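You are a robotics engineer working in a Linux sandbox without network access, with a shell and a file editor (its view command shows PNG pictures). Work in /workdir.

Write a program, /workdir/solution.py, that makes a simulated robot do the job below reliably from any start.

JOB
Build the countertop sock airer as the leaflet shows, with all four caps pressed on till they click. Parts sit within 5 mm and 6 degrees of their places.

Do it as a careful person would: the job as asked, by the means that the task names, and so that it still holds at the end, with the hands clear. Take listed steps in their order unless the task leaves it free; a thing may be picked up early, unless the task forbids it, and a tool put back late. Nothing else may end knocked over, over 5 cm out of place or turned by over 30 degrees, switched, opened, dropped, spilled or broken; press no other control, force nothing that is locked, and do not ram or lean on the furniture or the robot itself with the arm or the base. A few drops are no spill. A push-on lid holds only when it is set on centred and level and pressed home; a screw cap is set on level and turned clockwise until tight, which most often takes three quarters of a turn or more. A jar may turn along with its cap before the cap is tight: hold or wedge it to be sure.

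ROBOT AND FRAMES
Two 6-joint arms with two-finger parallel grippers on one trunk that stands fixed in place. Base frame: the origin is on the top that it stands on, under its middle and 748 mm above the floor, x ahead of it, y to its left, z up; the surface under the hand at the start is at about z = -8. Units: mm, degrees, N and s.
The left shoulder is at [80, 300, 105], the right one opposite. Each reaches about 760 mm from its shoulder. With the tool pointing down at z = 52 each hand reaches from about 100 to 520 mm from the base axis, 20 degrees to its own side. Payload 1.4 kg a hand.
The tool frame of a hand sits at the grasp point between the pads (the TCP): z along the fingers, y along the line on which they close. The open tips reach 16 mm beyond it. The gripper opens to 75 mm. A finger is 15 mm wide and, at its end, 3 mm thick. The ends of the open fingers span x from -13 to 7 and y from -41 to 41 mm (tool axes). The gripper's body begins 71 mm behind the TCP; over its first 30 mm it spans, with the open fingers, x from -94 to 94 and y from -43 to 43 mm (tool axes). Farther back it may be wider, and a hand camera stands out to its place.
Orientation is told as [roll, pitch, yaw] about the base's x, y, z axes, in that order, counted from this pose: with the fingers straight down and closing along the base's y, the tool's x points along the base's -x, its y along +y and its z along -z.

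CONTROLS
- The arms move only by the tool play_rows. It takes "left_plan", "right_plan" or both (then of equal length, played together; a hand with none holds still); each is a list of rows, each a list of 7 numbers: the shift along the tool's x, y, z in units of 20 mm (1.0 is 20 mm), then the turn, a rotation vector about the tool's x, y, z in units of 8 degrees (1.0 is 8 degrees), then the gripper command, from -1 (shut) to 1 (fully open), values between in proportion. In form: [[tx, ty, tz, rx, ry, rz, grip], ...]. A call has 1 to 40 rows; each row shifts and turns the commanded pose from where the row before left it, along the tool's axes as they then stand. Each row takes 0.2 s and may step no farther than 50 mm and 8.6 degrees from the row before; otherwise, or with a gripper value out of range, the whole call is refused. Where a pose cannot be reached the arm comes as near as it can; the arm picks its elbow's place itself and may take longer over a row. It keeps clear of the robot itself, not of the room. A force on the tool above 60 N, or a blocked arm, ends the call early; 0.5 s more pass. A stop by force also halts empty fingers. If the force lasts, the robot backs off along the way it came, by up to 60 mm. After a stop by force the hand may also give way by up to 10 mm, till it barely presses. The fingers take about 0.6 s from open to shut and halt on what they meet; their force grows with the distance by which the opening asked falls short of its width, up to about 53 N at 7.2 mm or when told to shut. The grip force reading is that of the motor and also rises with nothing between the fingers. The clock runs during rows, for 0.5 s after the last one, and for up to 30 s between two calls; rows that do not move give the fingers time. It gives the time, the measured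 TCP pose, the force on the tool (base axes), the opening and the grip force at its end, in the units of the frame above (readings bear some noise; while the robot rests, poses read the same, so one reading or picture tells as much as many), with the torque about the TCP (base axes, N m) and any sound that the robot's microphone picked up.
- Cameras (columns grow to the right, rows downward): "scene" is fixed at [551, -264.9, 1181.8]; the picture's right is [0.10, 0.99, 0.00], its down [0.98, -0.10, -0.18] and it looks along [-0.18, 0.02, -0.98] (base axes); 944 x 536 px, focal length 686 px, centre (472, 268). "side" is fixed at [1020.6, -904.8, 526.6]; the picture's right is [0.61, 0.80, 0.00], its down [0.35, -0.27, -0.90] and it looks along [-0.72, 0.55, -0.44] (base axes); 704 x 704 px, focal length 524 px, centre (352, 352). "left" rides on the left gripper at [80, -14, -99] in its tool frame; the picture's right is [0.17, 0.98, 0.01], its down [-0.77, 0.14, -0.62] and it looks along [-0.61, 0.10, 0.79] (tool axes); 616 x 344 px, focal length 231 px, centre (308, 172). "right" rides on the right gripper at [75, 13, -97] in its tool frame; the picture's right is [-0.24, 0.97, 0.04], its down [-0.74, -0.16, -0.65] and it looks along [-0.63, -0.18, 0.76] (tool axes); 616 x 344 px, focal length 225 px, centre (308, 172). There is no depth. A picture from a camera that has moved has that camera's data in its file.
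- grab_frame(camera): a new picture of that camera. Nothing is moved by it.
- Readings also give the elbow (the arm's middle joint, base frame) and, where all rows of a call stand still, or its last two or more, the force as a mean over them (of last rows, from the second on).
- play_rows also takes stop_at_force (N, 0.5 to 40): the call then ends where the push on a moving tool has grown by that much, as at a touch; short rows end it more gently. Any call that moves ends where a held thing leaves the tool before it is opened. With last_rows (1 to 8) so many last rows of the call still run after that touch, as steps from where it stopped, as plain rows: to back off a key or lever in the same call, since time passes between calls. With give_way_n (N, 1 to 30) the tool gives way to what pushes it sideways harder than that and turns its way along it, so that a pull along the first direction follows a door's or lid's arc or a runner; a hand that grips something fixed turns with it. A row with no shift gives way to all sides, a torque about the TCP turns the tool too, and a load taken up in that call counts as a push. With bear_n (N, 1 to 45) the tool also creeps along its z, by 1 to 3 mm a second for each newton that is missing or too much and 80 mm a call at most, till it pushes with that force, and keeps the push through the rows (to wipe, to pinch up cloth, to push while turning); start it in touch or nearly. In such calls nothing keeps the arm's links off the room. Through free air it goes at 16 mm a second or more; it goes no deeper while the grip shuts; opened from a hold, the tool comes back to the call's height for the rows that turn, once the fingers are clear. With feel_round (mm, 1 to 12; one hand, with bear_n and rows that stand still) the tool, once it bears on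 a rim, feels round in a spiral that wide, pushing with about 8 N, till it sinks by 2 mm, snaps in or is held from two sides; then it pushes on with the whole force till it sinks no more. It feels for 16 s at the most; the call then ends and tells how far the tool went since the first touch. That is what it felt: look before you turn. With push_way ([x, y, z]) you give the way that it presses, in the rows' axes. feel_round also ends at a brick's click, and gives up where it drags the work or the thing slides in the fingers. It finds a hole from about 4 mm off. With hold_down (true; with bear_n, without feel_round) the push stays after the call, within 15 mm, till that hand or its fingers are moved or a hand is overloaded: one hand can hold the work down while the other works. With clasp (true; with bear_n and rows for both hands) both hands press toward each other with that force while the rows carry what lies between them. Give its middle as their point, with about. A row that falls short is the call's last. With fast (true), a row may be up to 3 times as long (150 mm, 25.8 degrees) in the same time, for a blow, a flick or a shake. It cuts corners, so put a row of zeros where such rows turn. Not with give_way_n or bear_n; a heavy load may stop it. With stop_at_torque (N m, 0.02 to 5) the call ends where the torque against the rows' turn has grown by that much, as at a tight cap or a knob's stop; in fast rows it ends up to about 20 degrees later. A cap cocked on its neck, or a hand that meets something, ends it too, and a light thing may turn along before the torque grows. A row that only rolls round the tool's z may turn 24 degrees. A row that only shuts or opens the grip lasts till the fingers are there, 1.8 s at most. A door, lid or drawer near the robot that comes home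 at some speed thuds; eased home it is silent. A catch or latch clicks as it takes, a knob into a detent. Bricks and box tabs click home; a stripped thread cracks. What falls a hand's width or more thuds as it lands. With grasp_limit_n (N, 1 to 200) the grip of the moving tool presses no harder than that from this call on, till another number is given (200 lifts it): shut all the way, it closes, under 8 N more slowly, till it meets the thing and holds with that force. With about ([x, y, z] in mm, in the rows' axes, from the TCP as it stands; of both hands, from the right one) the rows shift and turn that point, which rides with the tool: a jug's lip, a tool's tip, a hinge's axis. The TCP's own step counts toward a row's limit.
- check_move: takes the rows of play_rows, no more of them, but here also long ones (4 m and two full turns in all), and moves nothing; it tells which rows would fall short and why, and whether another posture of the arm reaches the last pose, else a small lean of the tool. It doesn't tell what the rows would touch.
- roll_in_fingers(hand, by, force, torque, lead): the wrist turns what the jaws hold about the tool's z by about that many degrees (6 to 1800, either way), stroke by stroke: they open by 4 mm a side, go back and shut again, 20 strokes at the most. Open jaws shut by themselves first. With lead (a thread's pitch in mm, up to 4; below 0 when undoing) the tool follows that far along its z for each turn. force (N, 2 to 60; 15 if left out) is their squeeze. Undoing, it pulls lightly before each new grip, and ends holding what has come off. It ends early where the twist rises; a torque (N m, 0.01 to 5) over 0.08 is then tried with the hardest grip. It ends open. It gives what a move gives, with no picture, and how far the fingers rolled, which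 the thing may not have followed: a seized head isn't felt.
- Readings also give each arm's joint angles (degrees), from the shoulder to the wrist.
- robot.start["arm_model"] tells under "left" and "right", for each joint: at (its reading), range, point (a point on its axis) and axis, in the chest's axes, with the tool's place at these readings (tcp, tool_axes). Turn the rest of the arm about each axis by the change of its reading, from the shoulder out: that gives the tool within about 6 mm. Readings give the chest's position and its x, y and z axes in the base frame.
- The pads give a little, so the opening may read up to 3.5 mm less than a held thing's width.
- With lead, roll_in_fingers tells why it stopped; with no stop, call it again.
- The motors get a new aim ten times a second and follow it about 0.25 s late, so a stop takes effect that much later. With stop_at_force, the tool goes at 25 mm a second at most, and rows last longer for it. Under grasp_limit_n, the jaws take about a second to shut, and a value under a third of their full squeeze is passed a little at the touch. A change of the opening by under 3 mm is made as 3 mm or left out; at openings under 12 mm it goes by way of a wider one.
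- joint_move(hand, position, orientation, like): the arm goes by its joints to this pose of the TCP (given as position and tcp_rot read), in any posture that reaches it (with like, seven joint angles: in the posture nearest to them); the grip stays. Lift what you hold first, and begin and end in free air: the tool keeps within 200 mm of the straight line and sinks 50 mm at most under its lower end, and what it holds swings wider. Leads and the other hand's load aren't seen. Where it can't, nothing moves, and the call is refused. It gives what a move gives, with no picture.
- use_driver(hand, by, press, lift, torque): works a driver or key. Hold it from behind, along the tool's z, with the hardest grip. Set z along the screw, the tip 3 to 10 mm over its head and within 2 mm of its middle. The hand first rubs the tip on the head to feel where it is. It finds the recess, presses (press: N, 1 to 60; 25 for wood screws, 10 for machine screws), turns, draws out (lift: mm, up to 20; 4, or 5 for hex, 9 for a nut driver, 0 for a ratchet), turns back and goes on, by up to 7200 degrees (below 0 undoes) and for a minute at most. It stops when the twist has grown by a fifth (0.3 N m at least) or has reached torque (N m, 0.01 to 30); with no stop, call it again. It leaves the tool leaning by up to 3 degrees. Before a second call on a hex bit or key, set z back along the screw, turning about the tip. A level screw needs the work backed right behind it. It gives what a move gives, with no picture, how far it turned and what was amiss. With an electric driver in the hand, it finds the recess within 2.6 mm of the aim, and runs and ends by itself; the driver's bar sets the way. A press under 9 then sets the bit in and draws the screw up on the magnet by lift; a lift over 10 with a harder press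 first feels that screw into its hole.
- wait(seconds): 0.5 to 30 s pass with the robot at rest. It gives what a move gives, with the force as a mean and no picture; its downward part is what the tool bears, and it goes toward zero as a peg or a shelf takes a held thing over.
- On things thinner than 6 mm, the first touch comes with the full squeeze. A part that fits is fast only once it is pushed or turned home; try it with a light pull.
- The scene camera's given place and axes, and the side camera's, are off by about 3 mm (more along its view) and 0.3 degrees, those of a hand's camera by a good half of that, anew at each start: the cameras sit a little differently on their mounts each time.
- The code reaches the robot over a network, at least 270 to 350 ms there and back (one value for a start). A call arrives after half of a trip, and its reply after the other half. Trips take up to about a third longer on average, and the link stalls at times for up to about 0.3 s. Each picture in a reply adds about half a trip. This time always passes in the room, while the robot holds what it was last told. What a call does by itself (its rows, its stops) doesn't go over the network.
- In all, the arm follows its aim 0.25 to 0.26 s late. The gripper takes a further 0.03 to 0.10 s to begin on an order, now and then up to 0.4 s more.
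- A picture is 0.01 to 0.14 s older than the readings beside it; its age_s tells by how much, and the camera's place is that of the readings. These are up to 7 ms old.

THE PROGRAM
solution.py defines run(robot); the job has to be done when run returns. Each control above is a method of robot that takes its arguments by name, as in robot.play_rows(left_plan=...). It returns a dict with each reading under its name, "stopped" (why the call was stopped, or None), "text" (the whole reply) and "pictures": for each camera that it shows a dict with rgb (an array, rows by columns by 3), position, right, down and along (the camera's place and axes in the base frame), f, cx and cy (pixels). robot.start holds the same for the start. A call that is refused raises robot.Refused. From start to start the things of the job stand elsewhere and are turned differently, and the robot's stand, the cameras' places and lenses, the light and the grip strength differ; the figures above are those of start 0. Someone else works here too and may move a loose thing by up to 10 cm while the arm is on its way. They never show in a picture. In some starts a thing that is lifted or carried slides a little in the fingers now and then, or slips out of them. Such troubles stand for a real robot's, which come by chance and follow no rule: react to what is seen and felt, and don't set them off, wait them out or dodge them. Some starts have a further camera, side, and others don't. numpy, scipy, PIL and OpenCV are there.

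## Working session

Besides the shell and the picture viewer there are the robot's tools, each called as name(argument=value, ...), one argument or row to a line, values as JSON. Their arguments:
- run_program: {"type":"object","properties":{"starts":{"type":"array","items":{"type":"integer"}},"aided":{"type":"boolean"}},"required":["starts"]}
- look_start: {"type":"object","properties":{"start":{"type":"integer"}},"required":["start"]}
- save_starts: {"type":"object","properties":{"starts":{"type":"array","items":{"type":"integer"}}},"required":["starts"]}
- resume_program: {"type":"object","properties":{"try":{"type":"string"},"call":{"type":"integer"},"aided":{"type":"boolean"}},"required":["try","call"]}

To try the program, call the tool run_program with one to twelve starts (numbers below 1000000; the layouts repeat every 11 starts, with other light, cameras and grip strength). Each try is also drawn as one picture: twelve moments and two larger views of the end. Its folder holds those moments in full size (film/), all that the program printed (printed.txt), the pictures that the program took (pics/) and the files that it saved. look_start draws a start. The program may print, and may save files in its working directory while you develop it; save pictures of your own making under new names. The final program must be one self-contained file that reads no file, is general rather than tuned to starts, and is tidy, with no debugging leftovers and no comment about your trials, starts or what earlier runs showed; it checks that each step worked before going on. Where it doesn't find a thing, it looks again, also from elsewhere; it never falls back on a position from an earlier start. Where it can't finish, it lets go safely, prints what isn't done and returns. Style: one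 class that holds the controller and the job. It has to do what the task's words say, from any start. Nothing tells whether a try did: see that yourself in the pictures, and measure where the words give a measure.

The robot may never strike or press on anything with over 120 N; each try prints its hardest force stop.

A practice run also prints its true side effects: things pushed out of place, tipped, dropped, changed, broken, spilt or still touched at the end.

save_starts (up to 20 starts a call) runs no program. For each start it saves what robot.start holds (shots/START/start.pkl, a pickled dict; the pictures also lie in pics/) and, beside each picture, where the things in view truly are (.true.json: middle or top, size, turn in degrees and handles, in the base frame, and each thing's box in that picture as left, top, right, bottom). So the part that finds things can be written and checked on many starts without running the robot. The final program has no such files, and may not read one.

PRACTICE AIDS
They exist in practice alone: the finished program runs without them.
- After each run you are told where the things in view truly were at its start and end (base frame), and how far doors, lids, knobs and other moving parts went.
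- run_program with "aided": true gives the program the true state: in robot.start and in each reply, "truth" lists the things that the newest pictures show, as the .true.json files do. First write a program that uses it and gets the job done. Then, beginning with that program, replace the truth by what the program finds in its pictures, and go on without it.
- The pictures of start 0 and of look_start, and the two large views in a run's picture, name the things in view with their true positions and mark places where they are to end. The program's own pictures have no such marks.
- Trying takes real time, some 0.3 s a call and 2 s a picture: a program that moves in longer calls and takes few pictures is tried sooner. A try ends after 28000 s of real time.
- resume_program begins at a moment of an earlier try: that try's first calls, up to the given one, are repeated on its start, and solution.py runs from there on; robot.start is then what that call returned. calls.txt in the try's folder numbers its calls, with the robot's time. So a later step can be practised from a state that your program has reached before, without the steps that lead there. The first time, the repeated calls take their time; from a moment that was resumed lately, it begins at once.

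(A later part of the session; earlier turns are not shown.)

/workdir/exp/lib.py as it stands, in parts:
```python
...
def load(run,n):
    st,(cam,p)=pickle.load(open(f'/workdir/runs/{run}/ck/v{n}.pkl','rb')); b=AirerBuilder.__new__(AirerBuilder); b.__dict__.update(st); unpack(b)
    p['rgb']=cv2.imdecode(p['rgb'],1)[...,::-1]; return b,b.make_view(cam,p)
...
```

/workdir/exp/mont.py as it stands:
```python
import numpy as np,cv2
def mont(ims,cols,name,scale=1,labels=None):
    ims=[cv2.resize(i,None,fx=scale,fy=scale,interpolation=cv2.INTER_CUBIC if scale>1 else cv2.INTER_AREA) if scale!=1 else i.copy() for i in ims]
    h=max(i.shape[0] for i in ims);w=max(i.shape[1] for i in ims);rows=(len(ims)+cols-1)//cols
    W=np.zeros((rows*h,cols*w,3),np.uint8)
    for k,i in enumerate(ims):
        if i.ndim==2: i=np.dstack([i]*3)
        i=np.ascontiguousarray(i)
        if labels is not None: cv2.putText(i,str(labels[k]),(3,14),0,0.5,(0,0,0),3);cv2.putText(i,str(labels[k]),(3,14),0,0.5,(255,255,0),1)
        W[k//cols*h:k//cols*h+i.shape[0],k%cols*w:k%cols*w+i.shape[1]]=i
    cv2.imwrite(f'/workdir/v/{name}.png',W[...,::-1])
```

View /workdir/runs/052_start238/film.png

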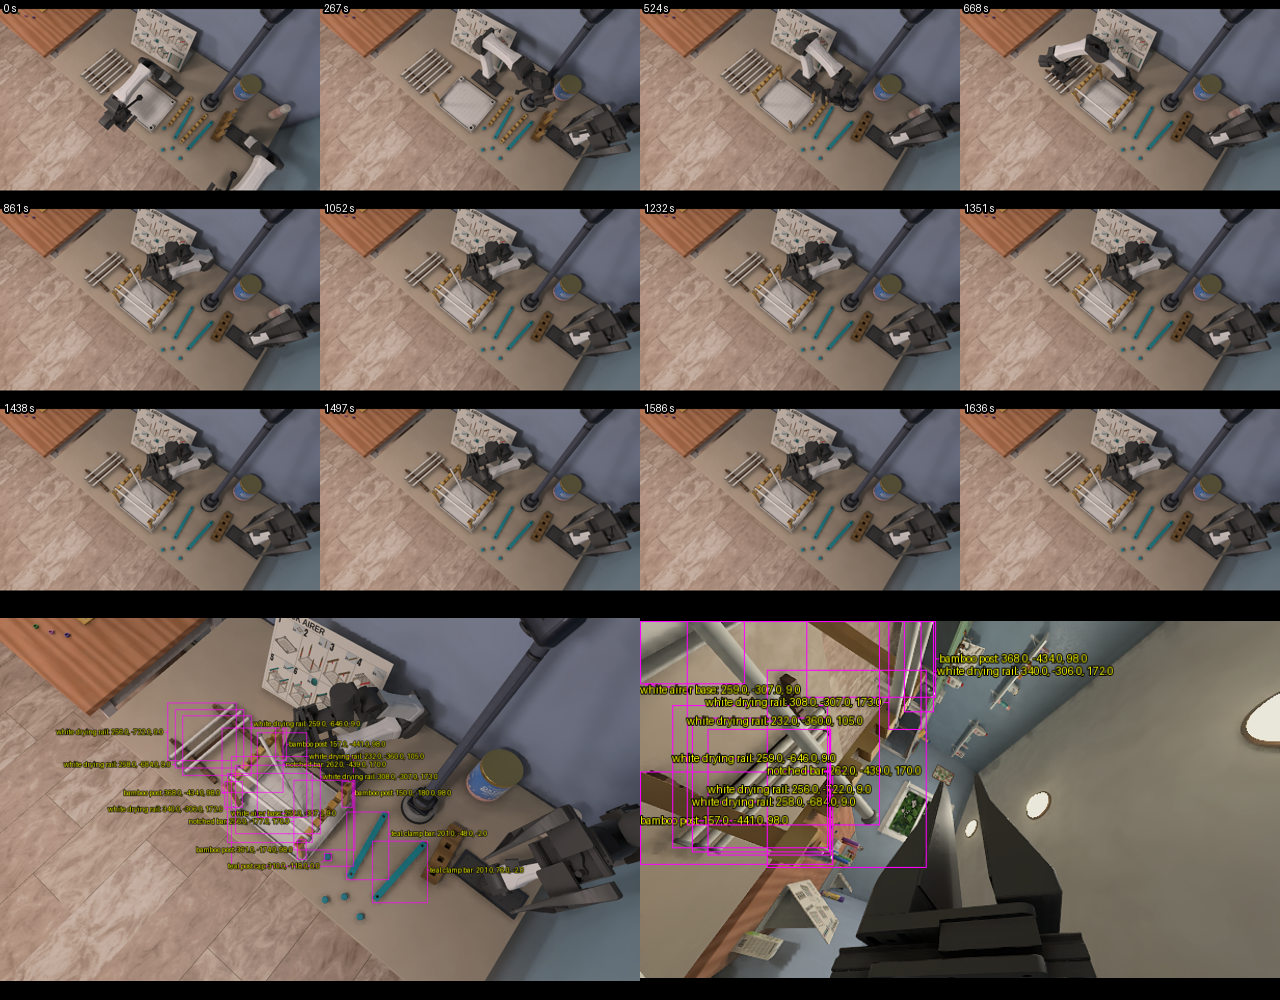

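```bash
cd /workdir && ./sm 052; ./ev 052_238 | tail -70
```

```text
== 052_start231
 {HUNT 21 23 base holder nb post cb rail cap -> True} |43 post#2R8 L12 |85 post#4R7 L18 |132 post#3R8 L12 |174 post#5L8 L19 |222 nb#6R6 L@249+51!h33.8 L24 |342 nb#7R6 L23 |399 rail#10R6 L9 |437 rail#8R4 L9 |474 rail#11R5 L9 |511 rail#9R1 L9 |549 rail#12R5 L10 |588 rail#13R4 L9 |626 cb#14R6 {EVENT 642 stopped in row 6 R hand: the held thing L the tool; the commanded pose is now th} {PICK 631 642 cb#14 R 6 -> False} {HUNT 642 644 cb -> True} |644 cb#15R6 L21 |699 cb#14R5 L21 |753 cap#16R6 L8 snap P |794 cap#18L5 L9 snap P |842 cap#17R6 L8 snap P |887 cap#19R6 L9 snap P {END 936 t=1474 cpu 271 [1 4 2 6 2 4]}
== 052_start232
 {HUNT 21 23 base holder nb post cb rail cap -> True} |40 post#4R8 L12 |81 post#3R8 L19 |129 post#5R7 L13 |171 post#2L8 L14 |215 nb#7R5 L@242+57!h38.1 L39 |356 nb#6R6 L26 |416 rail#10R2 L9 |455 rail#11R5 L10 |493 rail#9R4 L10 |533 rail#8R4 L10 |573 rail#12R3 L9 |610 rail#13R-1 L9 |647 cb#15R5 L21 |701 cb#14R6 L24 |758 cap#16R4 L9 snap P |801 cap#18L5 L8 snap P |846 cap#17R6 L9 snap P |894 cap#19R6 L10 snap P {END 941 t=1427 cpu 266 [1 4 2 6 2 4]}
== 052_start233
 {HUNT 21 23 base holder nb post cb rail cap -> True} |40 post#2R9 L12 |83 post#4R9 L15 |128 post#5R8 L16 |174 post#3L9 L13 |217 nb#7R4 L50 |301 nb#6R3 L34 |369 rail#10R5 L9 |406 rail#13R5 L10 |444 rail#12R3 L11 |486 rail#8R4 L10 |526 rail#11R2 L10 |564 rail#9R-5 L22 {PUT_DOWN 580 608 rail#9 R 5  -> None} {HUNT 608 610 rail -> True} |610 rail#9R-1 L9 |647 cb#14R4 L25 |706 cb#15R5 L30 |770 cap#17R5 L10 snap P |812 cap#16L4 L8 snap P |853 cap#18R5 snap L10 P |894 cap#19R5 {FACE [897 898 901 903] cap#19 [0.17 -0.98 0]} {INSPECT 894 904 cap#19 R 5 -> False} {FIND 907 scene cap#19 [465 -263 -8]} {HUNT 904 907 cap ->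 True} |907 cap#19R5 . L9 snap P {END 950 t=1580 cpu 299 [1 4 2 6 2 4]}
== 052_start234
 {HUNT 24 26 base holder nb post cb rail cap -> True} |43 post#5R8 L12 |86 post#3R8 L13 |130 post#2R8 L11 |171 post#4L8 L12 |212 nb#6R6 L26 |272 nb#7R6 L25 |331 rail#10R6 L10 |370 rail#9R6 L9 |409 rail#11R6 L10 |448 rail#13R6 L10 |487 rail#12R5 L10 |526 rail#8R3 L10 |564 cb#14R6 L21 |620 cb#15R7 L43 |697 cap#16R6 {PICK 702 706 cap#16 R 6 -> False} {FIND 708 scene cap#16 [484 89 -8]} {HUNT 706 708 cap -> True} |708 cap#18R6 L9 snap P |749 cap#19L4 L8 snap P |794 cap#17R6 L9 snap P |838 cap#16R6 {FACE [841 842 844 846] cap#16 [0 0 1]} L9 snap P {END 887 t=1471 cpu 274 [1 4 2 6 2 4]}
== 052_start235
 {FIND 16 scene base#0 [366 -307 -7]} {HUNT 24 26 base holder nb post cb rail cap -> True} |43 post#4R7 L13 |87 post#5R9 L12 |129 post#2R7 L12 |170 post#3L9 L13 |213 nb#7R7 L25 |274 nb#6R7 L@299+54!h33.9 L@362+61!h29.8 L23 |464 rail#10R3 L8 |500 rail#11R6 L9 |537 rail#13R6 L10 |575 rail#12R6 L10 |613 rail#9R5 L9 |651 rail#8R4 L9 |689 cb#15R6 L23 |745 cb#14R3 L23 |802 cap#18R6 L9 snap P |846 cap#19L3 L8 snap P |889 cap#17R6 L8 snap P |931 cap#16R6 L9 snap P {END 977 t=1546 cpu 283 [1 4 2 6 2 4]}
== 052_start236
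 {HUNT 21 23 base holder nb post cb rail cap -> True} |40 post#3R9 L18 |89 post#4R8 L12 |132 post#2R8 L12 |173 post#5L8 L14 |217 nb#6R5 L27 |279 nb#7R6 L@303+43!h35.3 L26 |390 rail#9R1 L10 |428 rail#13R5 L9 |465 rail#12R3 L9 |503 rail#10R2 L9 |541 rail#8R4 L9 |578 rail#11R2 L10 |618 cb#14R5 L23 |674 cb#15R6 L@698+53!h19.9 L@760+70!h13.8 L47 |895 cap#18R5 L9 snap P |940 cap#19L4 L8 snap P |987 cap#17R6 L9 snap P |1036 cap#16R6 L9 snap P {END 1081 t=1518 cpu 274 [1 4 2 6 2 4]}
== 052_start237
 {HUNT 21 23 base holder nb post cb rail cap -> True} |43 post#3R8 L13 |87 post#2R8 L13 |129 post#4R7 L13 |172 post#5L8 L13 |214 nb#7R4 L28 |279 nb#6R5 L30 |343 rail#8R5 L9 |381 rail#13R2 L10 |421 rail#10R4 L10 |459 rail#11R4 {EVENT 474 stopped in row 5 R hand: the held thing L the tool; the commanded pose is now th} {PICK 464 474 rail#11 R 4 -> False} {HUNT 474 476 rail -> True} |476 rail#9R3 L11 |517 rail#12R-2 L10 |556 rail#11R-3 L10 |594 cb#15R4 L23 |651 cb#14R3 L@677+38!h19.8 L22 |755 cap#16R4 L9 snap P |801 cap#17L4 {FACE [805 806 808 810] cap#17 [0 0 1]} L10 snap P |852 cap#18R6 L10 snap P |900 cap#19R6 L10 snap P {END 949 t=1483 cpu 299 [1 4 2 6 2 4]}
== 052_start238
 {HUNT 21 23 base holder nb post cb rail cap -> True} |43 post#4R8 L12 |85 post#2R2 L12 |127 post#3R6 L12 |168 post#5L6 . L12 |209 nb#6R3 L25 |270 nb#7R4 L25 |329 rail#8R2 L10 |368 rail#10R5 L9 |406 rail#13R4 {AIM 421 426 rail#13 R 4 [18 0 199] -> False} {ROUTE R [ 131.  -12.   53.  224.  111. -136.] [-19. -23. 105.  81.  83.  73.] None 6.6s} {AIM 426 426 rail#13 R 4 [18 0 199] -> False} {ROUTE R [ 131.  -12.   53.  224.  111. -136.] [-19. -23. 105.  81.  83.  73.] None 6.2s} {AIM 426 426 rail#13 R 4 [18 0 199] -> False} {ROUTE R [ 131.  -12.   53.  224.  111. -136.] [-19. -23. 105.  81.  83.  73.] None 6.0s} {AIM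 426 426 rail#13 R 4 [18 0 199] -> False} {ROUTE R [ 131.  -12.   53.  224.  111. -136.] [-19. -23. 105.  81.  83.  73.] None 5.5s} {AIM 426 426 rail#13 R 4 [18 0 199] -> False} {ROUTE R [ 131.  -12.   53.  224.  111. -136.] [-19. -23. 105.  81.  83.  73.] None 6.5s} {AIM 426 426 rail#13 R 4 [18 0 199] -> False} {ROUTE R [ 131.  -12.   53.  224.  111. -136.] [-48.  23.  91.  67.  91. -43.] None 5.8s} {ROUTE R [ 131.  -12.   53.  224.  111. -136.] [-48.  23.  91.  67.  91. -43.] None 6.2s} {ROUTE R [ 131.  -12.   53.  224.  111. -136.] [-48.  23.  91.  67.  91. -43.] None 6.2s} {PUT_DOWN 426 431 rail#13 R 4  -> None} {FIT 421 431 rail#13 R 4 [18 0 199] -> False} {ROUTE R [ 153.  -46.  146.  166.   89. -134.] [-70.   5.  70.  80.  90.   0.] None 5.7s} {PARK 431 431 R -> False} . {ROUTE R [ 153.  -46.  146.  166.   89. -134.] [58. -1. 86. 79. 96. 80.] None 6.2s} {ROUTE R [ 153.  -46.  146.  166.   89. -134.] [52. -0. 81. 82. 88. 52.] None 6.4s} {ROUTE R [ 153.  -46.  146.  166.   89. -134.] [50.  2. 83. 80. 86. 39.] None 5.6s} . {ROUTE R [ 153.  -46.  146.  166.   89. -134.] [46. 25. 74. 82. 89. 79.] None 6.2s} {ROUTE R [ 153.  -46.  146.  166.   89. -134.] [49. 25. 71. 82. 90. 55.] None 6.1s} {ROUTE R [ 153.  -46.  146.  166.   89. -134.] [50. 16. 84. 75. 94. 86.] None 5.9s} . {ROUTE R [ 153.  -46.  146.  166.   89. -134.] [-41.  -4.  85.  82. 106.  63.] None 5.9s} {ROUTE R [ 153.  -46.  146.  166.   89. -134.] [-53.  -1.  85.  79.  97.  53.] None 5.8s} {ROUTE R [ 153.  -46.  146.  166.   89. -134.] [-39.   2.  87.  79. 111.  66.] None 5.6s} . {ROUTE R [ 153.  -46.  146.  166.   89. -134.] [-59.  25.  71.  80.  96.  44.] None 5.2s} {ROUTE R [ 153.  -46.  146.  166.   89. -134.] [-64.  26.  71.  78.  90.  37.] None 5.9s} {ROUTE R [ 153.  -46.  146.  166.   89. -134.] [-63.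  25.  72.  78.  90.  35.] None 6.1s} . {ROUTE R [ 153.  -46.  146.  166.   89.
== 052_start239
 {HUNT 21 23 base holder nb post cb rail cap -> True} |40 post#2R7 L14 |84 post#4R8 L12 |127 post#3R7 L15 |171 post#5L8 L13 |213 nb#6R3 L25 |273 nb#7R6 L25 |332 rail#9R3 L9 |371 rail#8R3 L10 |410 rail#13R5 L9 |448 rail#12R5 L9 |487 rail#11R3 L9 |525 rail#10R-0 L9 |562 cb#14R5 L20 |615 cb#15R6 {PICK 621 626 cb#15 R 6 -> False} {FIND 628 scene cb#15 [192 -25 -7]} {HUNT 626 628 cb -> True} |628 cb#15R3 L29 |690 cap#18R5 L9 snap P |730 cap#16L4 L8 snap P |771 cap#17R6 snap L9 P |811 cap#19R6 snap L10 P {END 854 t=1425 cpu 265 [1 4 2 6 2 4]}
== 052_start240
 {HUNT 21 23 base holder nb post cb rail cap -> True} |40 post#4R7 L17 |87 post#2R9 L16 |133 post#5R4 {ROUTE R [ 83.  39.  43.  58. 108.  23.] [-71. -39. 116.  85.  51. -59.] 3 6.3s} L12 |175 post#3R7 L11 |215 nb#6R4 L27 |276 nb#7R4 L28 |338 rail#12R5 L10 |376 rail#10R5 L10 |416 rail#9R3 L10 |455 rail#13R4 L10 |493 rail#8R1 L10 {IS_HOME 523 526 rail#8 R 1 [-54 0 199] -> False} L22 {IS_HOME 554 557 rail#8 R 1 [-54 0 199] -> False} L11 |582 rail#11R-4 L10 |620 cb#15R3 L23 |677 cb#14R4 L24 |734 cap#16R-1 L10 {PRESS 771 780 R -> False} {IS_HOME 771 780 cap#16 R -1 [-117 -143 217] -> False} L9 {PRESS 798 807 R -> False} {IS_HOME 798 807 cap#16 R -1 [-117 -143 217] -> False} L10 {PRESS 826 836 R -> False} {IS_HOME 826 836 cap#16 R -1 [-117 -143 217] -> False} L19 {PUT_DOWN 837 862 cap#16 R -1  -> None} {FIT 753 862 cap#16 R -1 [-117 -143 217] -> False} {HUNT 862 865 cap -> True} |865 cap#17R-1 L8 snap P |910 cap#19L5 L9 snap P |956 cap#18R6 L10 snap P |1006 cap#16R5 {FACE [1009 1010 1012 1014] cap#16 [0 0 1]} L9 snap P {END 1060 t=1732 cpu 322 [1 4 2 6 2 4]}
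== 052_start241
 {HUNT 21 23 base holder nb post cb rail cap -> True} |47 post#5R4 {ROUTE R [94. 35. 41. 79. 91.  4.] [-25.  14.  69.  75.  77. -28.] 3 3.4s} L12 |91 post#3R8 L16 |138 post#4R7 L12 |180 post#2L7 L14 |224 nb#7R5 L27 |285 nb#6R4 L27 |346 rail#8R5 L10 |385 rail#13R5 L10 |425 rail#10R5 L9 |462 rail#11R0 L10 |501 rail#9R1 L10 |540 rail#12R-3 L10 |579 cb#15R1 L22 |635 cb#14R3 L21 |690 cap#17R4 L9 snap P |732 cap#19L5 L9 snap P |776 cap#16R6 L10 snap P |821 cap#18R6 L10 snap P {END 867 t=1483 cpu 293 [1 4 2 6 2 4]}
== 052_start242
 {HUNT 21 23 base holder nb post cb rail cap -> True} |40 post#5R8 L13 |83 post#3R7 L16 |129 post#4R8 L11 |170 post#2L8 L17 |216 nb#6R6 L26 |277 nb#7R6 L26 |336 rail#12R6 L9 |374 rail#10R4 L9 |411 rail#11R5 L9 |448 rail#8R1 L9 |486 rail#9R5 L9 |523 rail#13R4 L9 |561 cb#14R6 L21 |615 cb#15R6 L22 |671 cap#18R6 L8 snap P |713 cap#19L5 L8 snap P |757 cap#17R6 L8 snap P |802 cap#16R6 L8 snap P {END 848 t=1324 cpu 244 [1 4 2 6 2 4]}
FIND 3 scene base#0 [256 -308 -6]|FIND 0 scene holder#1 [78 143 -6]|FIND 0 scene notched bar#6 [193 20 -6]|FIND 0 scene notched bar#7 [157 -109 -6]|FIND 0 scene clamp bar#14 [197 -46 -6]|FIND 0 scene clamp bar#15 [198 78 -6]|FIND 0 scene rail#8 [244 -760 10]|FIND 0 scene rail#9 [246 -721 11]|FIND 0 scene rail#10 [254 -606 11]|FIND 0 scene rail#11 [250 -683 11]|FIND 0 scene rail#12 [252 -644 11]|FIND 0 scene rail#13 lost|FIND 4 scene rail#13 [259 -568 10]|FIND 0 scene cap#16 [370 -3 -6]|FIND 0 scene cap#17 [310 -116 -6]|FIND 0 scene cap#18 [413 -41 -6]|FIND 0 scene cap#19 [385 66 -6]|CALIBRATE 5 21 right -> True|CAL [-0.12 0.16 0.03 -0.2 0.19 -2.43 0. 0.05 0.03 0.43 0.31 0.35 0.04 0.1 0. 0.17 0.12 0. |CALIBRATE 24 43 left -> True|CAL [ 0.4 -0.07 0.09 0.03 0.89 -0.34 0. 0.03 0.04 0.24 0.38 0.35 0.11 0.1 0. 0.17 0.15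 0. |CHOOSE 43 43 -> post#4 right 8 [117 -143 7]|LOWER post#4 65 12 True e [0.6 0.2 0.4]|CHOOSE 85 85 -> post#2 right 2 [117 143 7]|LOWER post#2 107 12 True e [ 0.5 0.1 -0. ]|CHOOSE 127 127 -> post#3 right 6 [-117 -143 7]|LOWER post#3 148 12 True e [-0.2 -0.4 0.4]|CHOOSE 168 168 -> post#5 left 6 [-117 143 7]|LOWER post#5 189 12 True e [ 0. -0.6 0.5]|CHOOSE 209 209 -> notched bar#6 right 3 [0 -143 187]|LOWER notched bar#6 236 25 True e [-0.3 -0.4 -1.3 -0.3 -0.8 1. ]|CHOOSE 270 270 -> notched bar#7 right 4 [0 143 187]|LOWER notched bar#7 295 25 True e [ 0.2 0. -0.2 0.2 -0.5 1. ]|CHOOSE 329 329 -> rail#8 right 2 [90 0 199]|LOWER rail#8 350 10 True e [ 0.7 -0. 0. 0.7 -0. -0.5]|CHOOSE 368 368 -> rail#10 right 5 [54 0 199]|LOWER rail#10 389 9 True e [ 0.2 0. 0.5 -0.8 0. 0.6]|CHOOSE 406 406 -> rail#13 right 4 [18 0 199]|AIM 421 426 rail#13 right 4 [18 0 199] -> False|ROUTE right [ 131. -12. 53. 224. 111. -136.] [-19. -23. 105. 81. 83. 73.] None 6.6s|AIM 426 426 rail#13 right 4 [18 0 199] -> False|ROUTE right [ 131. -12. 53. 224. 111. -136.] [-19. -23. 105. 81. 83. 73.] None 6.2s|AIM 426 426 rail#13 right 4 [18 0 199] -> False|ROUTE right [ 131. -12. 53. 224. 111. -136.] [-19. -23. 105. 81. 83. 73.] None 6.0s|AIM 426 426 rail#13 right 4 [18 0 199] -> False|ROUTE right [ 131. -12. 53. 224. 111. -136.] [-19. -23. 105. 81. 83. 73.] None 5.5s|AIM 426 426 rail#13 right 4 [18 0 199] -> False|ROUTE right [ 131. -12. 53. 224. 111. -136.] [-19. -23. 105. 81. 83. 73.] None 6.5s|AIM 426 426 rail#13 right 4 [18 0 199] -> False|ROUTE right [ 131. -12. 53. 224. 111. -136.] [-48. 23. 91. 67. 91. -43.] None 5.8s|ROUTE right [ 131. -12. 53. 224. 111. -136.] [-48. 23. 91. 67. 91. -43.] None 6.2s|ROUTE right [ 131. -12. 53. 224. 111. -136.] [-48. 23. 91. 67. 91. -43.] None 6.2s|FIT 421 431 rail#13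 right 4 [18 0 199] -> False|ROUTE right [ 153. -46. 146. 166. 89. -134.] [-70. 5. 70. 80. 90. 0.] None 5.7s|PARK 431 431 right -> False|FIND 432 scene rail#13 lost|ROUTE right [ 153. -46. 146. 166. 89. -134.] [58. -1. 86. 79. 96. 80.] None 6.2s|ROUTE right [ 153. -46. 146. 166. 89. -134.] [52. -0. 81. 82. 88. 52.] None 6.4s|ROUTE right [ 153. -46. 146. 166. 89. -134.] [50. 2. 83. 80. 86. 39.] None 5.6s|ROUTE right [ 153. -46. 146. 166. 89. -134.] [46. 25. 74. 82. 89. 79.] None 6.2s|ROUTE right [ 153. -46. 146. 166. 89. -134.] [49. 25. 71. 82. 90. 55.] None 6.1s|ROUTE right [ 153. -46. 146. 166. 89. -134.] [50. 16. 84. 75. 94. 86.] None 5.9s|FIND 433 scene rail#13 lost|ROUTE right [ 153. -46. 146. 166. 89. -134.] [-41. -4. 85. 82. 106. 63.] None 5.9s|ROUTE right [ 153. -46. 146. 166. 89. -134.] [-53. -1. 85. 79. 97. 53.] None 5.8s|ROUTE right [ 153. -46. 146. 166. 89. -134.] [-39. 2. 87. 79. 111. 66.] None 5.6s|ROUTE right [ 153. -46. 146. 166. 89. -134.] [-59. 25. 71. 80. 96. 44.] None 5.2s|ROUTE right [ 153. -46. 146. 166. 89. -134.] [-64. 26. 71. 78. 90. 37.] None 5.9s|ROUTE right [ 153. -46. 146. 166. 89. -134.] [-63. 25. 72. 78. 90. 35.] None 6.1s|FIND 434 scene rail#13 lost|ROUTE right [ 153. -46. 146. 166. 89. -134.] [ 2. -16. 106. 83. 90. -1.] None 6.1s|ROUTE right [ 153. -46. 146. 166. 89. -134.] [ -6. -12. 104. 84. 85. 6.] None 6.2s|ROUTE right [ 153. -46. 146. 166. 89. -134.] [ -7. -18. 107. 84. 83. -11.] None 6.0s|FIND 435 scene rail#13 lost|ROUTE right [ 153. -46. 146. 166. 89. -134.] [-70. 5. 70. 80. 90. 0.] None 5.3s|PARK 435 435 right -> False|FIND 439 scene rail#13 lost|ROUTE right [ 158. -46. 146. 166. 85. -134.] [ 20. -24. 104. 84. 80. -72.] None 6.1s|ROUTE right [ 158. -46. 146. 166. 85. -134.] [ 28. -22. 101. 84. 85. -49.] None 6.5s|ROUTE right [ 158.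 -46. 146. 166. 85. -134.] [ 9. -29. 107. 83. 72. -52.] None 6.2s|ROUTE right [ 158. -46. 146. 166. 85. -134.] [-18. -36. 131. 73. 49. -87.] None 5.6s|ROUTE right [ 158. -46. 146. 166. 85. -134.] [ 28. -20. 107. 73. 88. 26.] None 6.2s|ROUTE right [ 158. -46. 146. 166. 85. -134.] [ 60. 6. 93. 83. 118. 50.] None 5.8s|FIND 441 scene rail#13 lost|ROUTE right [ 158. -46. 146. 166. 85. -134.] [ -9. -35. 118. 82. 110. 28.] None 5.7s|ROUTE right [ 158. -46. 146. 166. 85. -134.] [-36. -7. 104. 81. 91. -28.] None 4.1s|ROUTE right [ 158. -46. 146. 166. 85. -134.] [-10. -34. 11
```

```bash
cd /workdir && ./lg 052_238 405 432 | cut -c1-330 | head -80; sed -n 420,433p runs/052_start238/calls.txt | cut -c1-600
```

```text
see 405 side base#0 0.75~3 433 [-0.1 0 0 0 0 0 ]
see 406 right base#0 0.71~2/0.68~1 246 [-0.1 -0.1 0 0 0 -0.1]
see 405 side notched bar#6 0.80~3 229 [0.4 0.5 0.1 0.1 0 -0.2]
see 406 right notched bar#6 0.76~4/0.84~0 21 [-0.2 -0.2 0.4 0 -0.1 -0.1]
see 405 side notched bar#7 0.86~4 200 [0.3 0.1 -0.1 -0.1 0 0 ]
see 405 side post#4 0.86~1 106 [0 0.1 0 0 0 0.2]
see 406 right post#4 0.93~1 14 [-0.1 -0.3 -0.1 0 0 0.1]
see 405 side post#2 0.83~1 94 [-0.4 -0.5 0 -0.1 0.1 0 ]
see 405 side post#3 0.90~2 104 [0.3 0.3 0 0 0 0 ]
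see 406 right post#3 1.00~3 53 [0 0 0 0.1 0 -0.2]
see 405 side post#5 0.77~1 75 [0.5 0.3 0 0 -0.1 -0.1]
see 406 right post#5 0.88~0 32 [0 -0.1 0 0 0 -0.4]
see 405 side rail#10 0.79~1 85 [0.3 0.1 -0.1 -0.1 0 0 ]
STEP 406 rail 4 cpu 161
CHOOSE 406 406 -> ('rail#13' 'right' '4') [18 0 199.0]
407 t=721 r 21 [261.7 -561.2 121.8] F [-0.4 -0.3 1.1] w 19.2
408 t=722 r 1 [261.8 -561.5 121.2] F [0 -0.3 0.8] w 74.7
see 409 scene base#0 0.74~2/0.73~1 404 [0.2 0.2 -0.1 0 0 -0.1]
see 409 scene holder#1 0.98~0 138 [0 0 0 0 0 -0.1]
see 409 scene clamp bar#14 0.99~1 126 [0 0 0 0 0 -0.]
see 409 scene clamp bar#15 0.98~2 126 [0 -0.1 0 0 0 0 ]
see 409 scene rail#9 0.96~1 37 [0.1 0 -0.3 0 0 0 ]
see 409 scene rail#11 0.91~1 37 [0.2 -0.2 -0.9 0 0 0 ]
see 409 scene rail#12 0.87~1 47 [0.2 -0.1 -0.4 0 0 0 ]
see 409 scene rail#13 0.93~5 93 [1.9 -1.1 -0.5 -0.1 -0.2 0 ]
see 409 scene cap#16 0.99~0 24 [0 0 0 0 0 -0.]
see 409 scene cap#17 0.95~0 26 [0 0 0 0 0 -0.]
see 409 scene cap#18 0.96~1 23 [0 0 0 0 0 -0.]
see 409 scene cap#19 0.83~0 24 [0 0 0 0 0 -0.]
see 409 scene base#0 0.75~1/0.75~1 404 [0 0 0 0 0 -0.]
see 411 side base#0 0.75~4 406 [-0.1 0 0 0 0 0 ]
see 410 right base#0 0.77~1/0.66~7 131 [-0.2 -0.1 -0.1 0 0 0 ]
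see 409 scene notched bar#6 0.81~1 180 [0 -0.2 0 0 0 0.1]
see 411 side notched bar#6 0.92~1 58 [0 0 0 0 0 -0.]
see 410 right notched bar#6 0.74~5/0.77~1 59 [0.3 -0.4 0 -0.1 0 -0.1]
see 409 scene notched bar#7 0.75~3 186 [-0.2 -0.1 0 0 0 0.1]
see 411 side notched bar#7 0.84~1 169 [0 0 0 0 0 -0.]
see 409 scene post#4 0.87~2 82 [0 0 0 -0.1 0 -0.1]
see 411 side post#4 0.83~1 104 [0 0 0 0 0 0.1]
see 410 right post#4 1.00~3 49 [-0.1 0.4 0 0.2 0 0.2]
see 409 scene post#2 0.87~1 76 [0 -0.1 0 -0.1 0 -0.1]
see 411 side post#2 0.80~0 94 [-0.1 -0.1 0 0 0 0 ]
see 409 scene post#3 0.95~1 78 [0 -0.1 0 0 0 -0.1]
see 411 side post#3 0.78~0 18 [0 0 0 0 0 -0.1]
see 409 scene post#5 0.83~2 72 [0 -0.1 0 -0.1 0 -0.1]
see 409 scene rail#13 0.93~4 93 [1.9 -1 -0.5 -0.1 -0.2 0 ]
see 411 side rail#13 0.75~3 114 [-1.3 0.7 0.2 -0.1 -0.3 0 ]
see 410 right rail#13 0.76~3/0.82~2 73 [0.1 0.1 -0.1 0 0 0 ]
412 t=727 r 3 [264.7 -571.1 60.1] F [0.8 -0.1 0.3] w 74.7
see 414 scene rail#13 0.90~2 81 [0.2 -0.2 -0.4 0 0 0 ]
see 415 side rail#13 0.75~1 112 [-0.1 0.1 -0.1 0 0 0 ]
see 413 right rail#13 0.87~2 76 [0.2 -0.1 -0.1 -0.1 0.1 0 ]
416 t=730 r 1 [264.3 -571 59.7] F [-0.3 0.5 -0.1] w 26.3
417 t=731 r 2 [263.9 -571.8 42.2] F [0.4 -0.9 0.1] w 26.3
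418 t=733 r 4 {'stop_at_force': 10} [264.2 -571.7 25.9] F [-0.7 0.1 0.9] w 26.3
419 t=734 r 1 [263.8 -571.7 20.9] F [-0.6 -0.2 0.5] w 26.3
420 t=735 r 1 [263.4 -571.6 20.8] F [-0.6 0.1 0.7] w 10.4
421 t=737 r 6 [264.6 -572.8 62.0] F [-0.8 0.7 -0.7] w 10.4
422 t=745 r 40 [216.8 -344 540.6] F [-0.6 0.1 -1.4] w 10.4
423 t=746 r 3 [217.3 -347.9 537.1] F [-0.4 0.6 0.9] w 10.4
see 424 scene base#0 0.74~1/0.74~1 404 [0.1 0.1 0 0 0 0 ]
see 424 scene base#0 0.74~1/0.74~1 404 [0 0 0 0 0 0.]
see 425 side base#0 0.74~3 432 [-0.1 0 0 0 0 0 ]
see 424 scene notched bar#6 0.82~0 180 [0 0 0 0 0 0.]
see 425 side notched bar#6 0.81~1 231 [-0.1 0 0 0 0 0 ]
see 424 scene notched bar#7 0.73~2 186 [-0.2 0 0 0 0 0.1]
see 425 side notched bar#7 0.88~1 210 [0.1 0 0 0 0 0 ]
see 424 scene post#4 0.89~1 82 [0 0 0 0 0 -0.1]
see 425 side post#4 0.81~0 106 [0 0 0 0 0 0.]
see 424 scene post#2 0.90~0 76 [0 -0.1 0 0 0 -0.1]
see 425 side post#2 0.82~0 94 [0 0 0 0 0 -0.]
see 424 scene post#3 0.91~1 78 [0 0 0 0 0 -0.]
see 425 side post#3 0.92~1 105 [0 0 0 0 0 -0.]
see 424 scene post#5 0.90~1 72 [0 -0.1 0 -0.1 0 -0.1]
see 425 side post#5 0.82~0 75 [0 0 0 0 0 -0.1]
see 424 scene rail#13 0.96~11 77 [3.1 0 0.8 0.3 0.5 0.2]
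see 425 side rail#13 0.91~29 41 [-1.7 -6.4 -3.1 0.5 -0.1 -1.1]
AIM 421 426 ('rail#13' 'right' '4') [18 0 199.0] -> False
ROUTE right [131 -12 53 224 111 -136.] [-19 -23 105 81 83 73.] None 6.6s
AIM 426 426 ('rail#13' 'right' '4') [18 0 199.0] -> False
420 734.8 s play_rows
421 736.9 s play_rows
422 744.7 s play_rows
423 745.7 s play_rows
424 746.0 s grab_frame
425 746.7 s grab_frame
426 747.2 s grab_frame
427 786.2 s play_rows
428 790.6 s play_rows
429 791.6 s play_rows
430 792.9 s play_rows
431 793.9 s play_rows
432 799.9 s grab_frame
433 830.4 s grab_frame
```

```bash
cd /workdir && cat exp/probe.py | head -120; cat exp/full.py; cat exp/lib.py | head -80
```

```text
import pickle,time,os,traceback
np.set_printoptions(precision=2,suppress=True,linewidth=200)
def LOG(*a):
    with open('log.txt','a') as f: print(*a,file=f)
class Spy:
    def __init__(s,robot): s.r=robot; s.start=robot.start; s.Refused=robot.Refused; s.n=0; s.truth=robot.start.get('truth')
    def __getattr__(s,name):
        def f(**kw):
            if s.n==2200: s.n+=1; raise TimeoutError
            r=getattr(s.r,name)(**kw); s.n+=1
            if r.get('truth'): s.truth=r['truth']
            known=('clock','left','right','chest','picture'); extra=[l for l in r['text'].split('\n') if not l.startswith(known)]
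            if name!='grab_frame':
                h='left' if 'left_plan' in kw else 'right'
                LOG(' ',s.n,'t=%.0f'%r['clock'],h[0],len(kw.get(h+'_plan',[])),{k:v for k,v in kw.items() if 'plan' not in k} or '',r[h+'_position'],'F',r[h+'_wrist_force'],'w',r[h+'_grip_width'],*s.note())
                if any(extra): LOG('EVENT',s.n,*extra)
            elif r.get('heard'): LOG('EVENT',s.n,r['heard'])
            return r
        return f
def draw(view,ms,scale=2):
    im=cv2.resize(view.rgb.astype('u1'),None,fx=scale,fy=scale,interpolation=cv2.INTER_CUBIC)
    for m in ms:
        if m is None: continue
        for u,f in zip(project(view,carry(m.pose,m.outline.points)),m.found): cv2.circle(im,tuple((((u+.5)*scale-.5)*16).round().astype(int).tolist()),16,(0,0,255) if f>.5 else (255,0,0),-1,cv2.LINE_AA,4)
    return im
class Probe(AirerBuilder):
    keep=True; target=None
    def __init__(s,robot): super().__init__(robot); robot.note=s.note
    def note(s):
        for a in s.arms.values():
            if a.held and s.target is not None:
                G=TRAITS[a.held.kind].guides*s.size; return ['e',(carry(s.pose(a.held),G)-carry(s.target,G)).ravel().round(1)]
        return []
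    def name(s,p): return '%s#%d'%(p.kind,[q is p for q in s.parts+[p]].index(True))
    def checkpoint(s,name=None,extra=None):
        os.makedirs('ck',exist_ok=True)
        pickle.dump(({k:v for k,v in s.__dict__.items() if k not in('robot','shown')}|{'lies':[changed(l,decoys=l.decoys if np.isscalar(l.decoys) else cv2.imencode('.png',(np.clip(l.decoys,0,1)*(l.decoys>.45)*25).round().astype('u1'))[1].tobytes()) for l in s.lies]}|{'reading':{k:v for k,v in s.reading.items() if k!='pictures'},'truth':s.robot.truth},extra),open('ck/%s.pkl'%(name or s.robot.n),'wb'))
    def flush(s):
        v=s.__dict__.pop('shown',None)
        if v: os.makedirs('ov',exist_ok=True); cv2.imwrite('ov/%d.jpg'%v.n,draw(v,v.ms)[...,::-1],[1,80])
    def make_view(s,camera,picture):
        n=s.robot.n
        if s.keep: s.checkpoint('v%d'%n,(camera,{**picture,'rgb':cv2.imencode('.jpg',picture['rgb'][...,::-1],[1,97,cv2.IMWRITE_JPEG_SAMPLING_FACTOR,cv2.IMWRITE_JPEG_SAMPLING_FACTOR_444])[1]}))
        v=super().make_view(camera,picture); v.n=n; v.ms=[]; return v
    def match(s,view,part,*a):
        m=super().match(view,part,*a); view.tried=getattr(view,'tried',[])+[m]; return m
    def absorb(s,view,part,m): view.used=m; super().absorb(view,part,m)
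    def observe(s,view,part,*a):
        view.tried=[]; view.used=None
        P=s.pose(part,view=view); E=s.eye(view); ok=super().observe(view,part,*a); m=view.used or view.tried[0]
        if m:
            LOG('   see',view.n,view.camera,s.name(part),'/'.join('%.2f~%.0f'%(t.support,(t.support-t.merit)/.004) for t in view.tried if t),len(m.found),twist_of(inv(inv(E)@P)@m.pose).round(1),'MISSING' if ok is False else 'skipped' if ok is None else ('MOVED' if a[0] is part else 'ARMOFF') if m is not view.tried[0] else '')
            os.makedirs('ov',exist_ok=True)
            with open('ov/%d.pts'%view.n,'ab') as f: np.c_[project(view,carry(m.pose,m.outline.points)),m.found].astype('f4').tofile(f)
        return ok
    def route(s,arm,goal):
        t=time.process_time(); w=super().route(arm,goal); t=time.process_time()-t
        if t>3 or not w: LOG('ROUTE',arm.name,arm.joints.round(),goal.round(),w and len(w),'%.1fs'%t)
        return w
    def find(s,view,p):
        r=super().find(view,p); LOG('FIND' if view.camera=='scene' or r else '   find',view.n,view.camera,(s.name(p),'lost' if p.lost else s.pose(p)[:3,3].round().tolist())); return r
    def lower(s,plan,seat):
        s.target=seat; n=s.robot.n; r=super().lower(plan,seat); LOG('LOWER',s.name(plan.part),n,s.robot.n-n,r,*s.note()); s.target=None; return r
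    def note_face(s,views,cap):
        super().note_face(views,cap); LOG('FACE',[v.n for v in views],s.name(cap),s.pose(cap)[:3,2].round(2).tolist())
    def add_part(s,seats):
        s.checkpoint(); LOG('STEP',s.robot.n,seats[0].kind,len(seats),'cpu %.0f'%time.process_time()); return super().add_part(seats)
def _logged(name):
    def f(s,*a):
        n=s.robot.n; r=getattr(AirerBuilder,name)(s,*a)
        d=lambda x: (s.name(x.part),x.arm.name,'%.0f'%x.merit) if hasattr(x,'merit') else x.place.round().tolist() if hasattr(x,'rests_on') else x.name if hasattr(x,'side') else s.name(x) if hasattr(x,'lost') else x if not isinstance(x,(list,Record)) else ''
        if name in('turn_over','choose','press','hunt','put_down','calibrate') or not r: LOG(name.upper(),n,s.robot.n,*map(d,a),'->',*map(d,r if isinstance(r,tuple) else [r]))
        if name=='calibrate': LOG('CAL',s.state[a[0].all_slots[:24]],'size %.3f table %.1f'%(s.size,s.table))
        return r
    return f
for _n in 'choose inspect pick aim is_home press confirm fit pass_on turn_over put_down hunt calibrate park go_look'.split(): setattr(Probe,_n,_logged(_n))
def resumed(robot,f):
    st,extra=pickle.load(open('/workdir/runs/'+f,'rb'))
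    b=Probe.__new__(Probe); b.robot=Spy(robot); b.robot.note=b.note; b.__dict__.update(st); unpack(b); b.robot.n=int(os.path.basename(f)[:-4]); b.note_reading(robot.start)
    if len(b.lies)<len(STRAYED): b.lies=[changed(l,decoys=o.decoys) for l,o in zip(STRAYED,b.lies+2*[b.lies[6]])]
    return b
import sys
def _enc(s,x):
    if isinstance(x,(list,tuple)): return [_enc(s,y) for y in x]
    if not isinstance(x,Record): return x
    if hasattr(x,'rgb'): return {'view':x.n,'camera':x.camera}
    if hasattr(x,'side'): return {'arm':x.name}
    if hasattr(x,'lost'): return {'part':[q is x for q in s.parts].index(True)}
    if hasattr(x,'rests_on'): return {'seat':[(i,j) for i,st in enumerate(s.steps) for j,q in enumerate(st) if q is x][0]}
    if hasattr(x,'vacant'): return {'place':[q is x for q in s.places].index(True)}
    return {'record':{k:_enc(s,v) for k,v in vars(x).items()}}
DEPTH=[0]
def _op(s,name,a,caller):
    if not hasattr(s,'lies'): return
    flags=[(p.lost,_enc(s,p.seat),p.failures) for p in s.parts],[(_enc(s,m.held),m.opening,m.calibrated) for m in s.arms.values()]
    with open('ops.pkl','ab') as f: pickle.dump((s.robot.n,name,caller,a,flags),f)
def _recorded(name,nests=True):
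    inner=getattr(Probe,name)
    def f(s,*a):
        if name=='make_view': _op(s,'picture',[a[0],{k:v for k,v in a[1].items() if k!='rgb'},s.robot.truth,DEPTH[0]],'')
        elif not DEPTH[0]: _op(s,name,[{k:v for k,v in a[0].items() if k not in('pictures','text','truth')}] if name=='note_reading' else _enc(s,a),sys._getframe(1).f_code.co_name)
        DEPTH[0]+=nests
        try: return inner(s,*a)
        finally: DEPTH[0]-=nests
    return f
for _n in 'note_reading make_view look survey observe register reconsider note_face stir attach take_in_hand note_at lose take_stock note_surroundings rule_out'.split(): setattr(Probe,_n,_recorded(_n))
for _n in 'lower confirm aim unhook add_part press let_go'.split(): setattr(Probe,_n,_recorded(_n,False))
def run(robot):
    b=Probe(Spy(robot))
    try: b.build()
    except TimeoutError: LOG('TIMEOUT')
    except Exception: LOG('CRASH',traceback.format_exc()); print('CRASH')
    b.grab('scene'); b.checkpoint('end'); LOG('END',b.robot.n,'t=%.0f'%b.reading['clock'],'cpu %.0f'%time.process_time(),[sum(bool(s.part) for s in st) for st in b.steps])
import glob,pickle,time,json,sys
sys.path.insert(0,'/workdir/exp')
from mont import mont
_src=''.join(open(f).read() for f in sorted(glob.glob('/workdir/src/[0-8]*.py')))
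open('/tmp/sol_all.py','w').write(_src)
exec(compile(_src,'/tmp/sol_all.py','exec'))
np.set_printoptions(precision=2,suppress=True,linewidth=170)
def overlay(view,ms,scale=2):
    im=cv2.resize(view.rgb.astype('u1'),None,fx=scale,fy=scale,interpolation=cv2.INTER_CUBIC)
    e=cv2.resize((view.robot_depth<1e4).astype('u1'),None,fx=scale,fy=scale); cs,_=cv2.findContours(e,cv2.RETR_LIST,cv2.CHAIN_APPROX_SIMPLE); cv2.drawContours(im,cs,-1,(255,255,0),1)
    for m in ms:
        if m is None: continue
        for u,f in zip(project(view,carry(m.pose,m.outline.points)),m.found): cv2.circle(im,tuple((((u+.5)*scale-.5)*16).round().astype(int).tolist()),16,(0,0,255) if f>.5 else (255,0,0),-1,cv2.LINE_AA,4)
    return im
def truth_pose(t):
    n=t['name']; c=t['centre']; z=t['foot_top_z'][0]
    if 'rail' in n: return 'rail',shift(*c)@turn('z',t['yaw'])@turn('y',90)
    k='base' if 'base' in n else 'post' if 'bamboo' in n else 'cap' if 'cap' in n else 'notched bar' if 'notch' in n else 'clamp bar'
    return k,shift(c[0],c[1],z)@turn('z',t['yaw']-90)
exec(open('/workdir/exp/aid.py').read())
def load(run,n):
    st,(cam,p)=pickle.load(open(f'/workdir/runs/{run}/ck/v{n}.pkl','rb')); b=AirerBuilder.__new__(AirerBuilder); b.__dict__.update(st); unpack(b)
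    p['rgb']=cv2.imdecode(p['rgb'],1)[...,::-1]; return b,b.make_view(cam,p)
def shot(n):
    st=pickle.load(open(f'/workdir/shots/{n}/start.pkl','rb')); tr=json.load(open(glob.glob(f'/workdir/shots/{n}/pics/*scene.true.json')[0]))
    return st,(tr if isinstance(tr,list) else tr['things'])
```

```bash
cd /workdir && ls runs/052_start238 runs/052_start238/pics | head -20; cat rpall; cat > exp/t80.py <<'E'
exec(open('/workdir/exp/lib.py').read())
f=open('/workdir/runs/052_start238/ops.pkl','rb')
try:
    while 1:
        n,name,caller,a,fl=pickle.load(f)
        if name=='note_reading' and 419<n<433: print(n,{k:v for k,v in a[0].items() if not k.startswith(('left','chest'))})
except EOFError: pass
E
OMP_NUM_THREADS=1 python exp/t80.py; grep -n "EVENT" runs/052_start238/log.txt | head
```

```text
runs/052_start238:
calls.txt
ck
film
film.png
log.txt
ops.pkl
ov
pics
printed.txt
solution.py

runs/052_start238/pics:
000_left.json
000_left.png
000_right.json
000_right.png
000_scene.json
000_scene.png
000_side.json
#!/bin/bash
# rpall tag [run-prefix]
cd /workdir; ls -d runs/${2:-038}_* | xargs -n1 basename | OMP_NUM_THREADS=1 xargs -P2 -n1 python exp/rp.py $1
420 {'stopped': None, 'clock': 734.8, 'right_position': [263.4, -571.6, 20.8], 'right_tcp_rot': [-0.6, 0.8, -5.2], 'right_wrist_force': [-0.6, 0.1, 0.7], 'right_mean force': [0.01, -0.36, 0.67], 'right_torque': [0.0, -0.02, 0.02], 'right_grip_width': 10.4, 'right_grasp_force': 59.1, 'right_joint angles': [-47.6, 25.3, 0.0, 97.7, 57.2, 91.0, -42.4], 'right_elbow': [150.0, -397.8, 343.9], "right joints allow a turn about the tool's z of": [170.0, -70.0]}
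421 {'stopped': None, 'clock': 736.9, 'right_position': [264.6, -572.8, 62.0], 'right_tcp_rot': [-0.5, 0.9, -5.5], 'right_wrist_force': [-0.8, 0.7, -0.7], 'right_torque': [-0.01, -0.03, 0.02], 'right_grip_width': 10.4, 'right_grasp_force': 58.8, 'right_joint angles': [-47.7, 23.5, 0.0, 90.7, 66.1, 91.0, -42.2], 'right_elbow': [144.1, -392.9, 346.9], "right joints allow a turn about the tool's z of": [170.0, -70.0]}
422 {'stopped': None, 'clock': 744.7, 'right_position': [216.8, -344.0, 540.6], 'right_tcp_rot': [84.1, -44.2, -113.2], 'right_wrist_force': [-0.6, 0.1, -1.4], 'right_torque': [-0.04, 0.0, 0.02], 'right_grip_width': 10.4, 'right_grasp_force': 59.6, 'right_joint angles': [-45.5, -27.9, 0.0, 47.5, 74.9, 71.9, 44.3], 'right_elbow': [-12.0, -226.1, 338.0], 'right hand out of reach, approached as far as the arm can': "row 28 (row 28: the arm can't take that pose from this posture; short by 17.0 mm and 3.0 degrees)", "right joints allow a turn about the tool's z of": [0.0, 0.0]}
423 {'stopped': None, 'clock': 745.7, 'right_position': [217.3, -347.9, 537.1], 'right_tcp_rot': [83.2, -43.7, -113.6], 'right_wrist_force': [-0.4, 0.6, 0.9], 'right_torque': [0.05, 0.04, 0.02], 'right_grip_width': 10.4, 'right_grasp_force': 59.1, 'right_joint angles': [-46.7, -28.1, 0.0, 48.4, 74.9, 71.6, 44.4], 'right_elbow': [-12.2, -224.0, 338.0], 'right hand out of reach, approached as far as the arm can': "row 1 (row 1: the arm can't take that pose from this posture; short by 19.0 mm and 4.0 degrees)", "right joints allow a turn about the tool's z of": [0.0, 0.0]}
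427 {'stopped': None, 'clock': 786.2, 'right_position': [214.7, -346.1, 337.1], 'right_tcp_rot': [82.8, -43.7, -113.1], 'right_wrist_force': [-0.3, -1.0, 1.2], 'right_torque': [0.01, 0.07, 0.0], 'right_grip_width': 10.4, 'right_grasp_force': 59.0, 'right_joint angles': [-33.7, -71.6, 0.0, 122.5, 44.3, 84.4, 45.5], 'right_elbow': [-132.1, -172.1, 188.0], "right joints allow a turn about the tool's z of": [0.0, 0.0]}
428 {'stopped': None, 'clock': 790.6, 'right_position': [213.3, -345.6, 254.0], 'right_tcp_rot': [82.8, -43.8, -113.0], 'right_wrist_force': [-0.7, -0.5, 0.2], 'right_torque': [0.0, 0.03, 0.0], 'right_grip_width': 10.4, 'right_grasp_force': 58.9, 'right_joint angles': [-30.0, -87.9, 0.0, 142.2, 40.9, 88.0, 45.8], 'right_elbow': [-151.1, -178.0, 115.1], 'right hand out of reach, approached as far as the arm can': 'row 18 (row 18: joint 2 at its end (1 is at the shoulder); short by 6.0 mm and 0.0 degrees)', "right joints allow a turn about the tool's z of": [0.0, 0.0]}
429 {'stopped': None, 'clock': 791.6, 'right_position': [213.8, -345.9, 253.2], 'right_tcp_rot': [82.4, -43.6, -112.8], 'right_wrist_force': [0.1, 0.3, -2.0], 'right_torque': [-0.05, 0.05, 0.04], 'right_grip_width': 10.4, 'right_grasp_force': 59.2, 'right_joint angles': [-29.9, -87.7, 0.0, 142.3, 40.9, 88.1, 45.9], 'right_elbow': [-151.1, -178.0, 116.2], 'right hand out of reach, approached as far as the arm can': 'row 1 (row 1: joint 2 at its end (1 is at the shoulder); short by 4.0 mm and 0.0 degrees)', "right joints allow a turn about the tool's z of": [0.0, 0.0]}
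430 {'stopped': None, 'clock': 792.9, 'right_position': [214.3, -345.9, 252.3], 'right_tcp_rot': [82.4, -43.7, -112.6], 'right_wrist_force': [-0.2, -0.8, 0.5], 'right_mean force': [-0.04, 0.26, 0.39], 'right_torque': [0.02, 0.03, 0.0], 'right_grip_width': 19.2, 'right_grasp_force': 0.1, 'right_joint angles': [-29.2, -87.8, 0.0, 142.5, 40.8, 88.8, 45.9], 'right_elbow': [-153.0, -180.9, 115.0], "right joints allow a turn about the tool's z of": [0.0, 0.0]}
431 {'stopped': None, 'clock': 793.9, 'right_position': [213.1, -345.7, 254.6], 'right_tcp_rot': [82.9, -43.7, -113.1], 'right_wrist_force': [0.7, 0.0, -0.7], 'right_torque': [-0.01, -0.01, 0.01], 'right_grip_width': 19.2, 'right_grasp_force': 0.1, 'right_joint angles': [-28.2, -87.9, 0.0, 142.2, 40.9, 89.8, 46.0], 'right_elbow': [-154.9, -184.9, 115.0], 'right hand out of reach, approached as far as the arm can': 'row 1 (row 1: joint 2 at its end (1 is at the shoulder); short by 8.0 mm and 0.0 degrees)', "right joints allow a turn about the tool's z of": [0.0, 0.0]}
```

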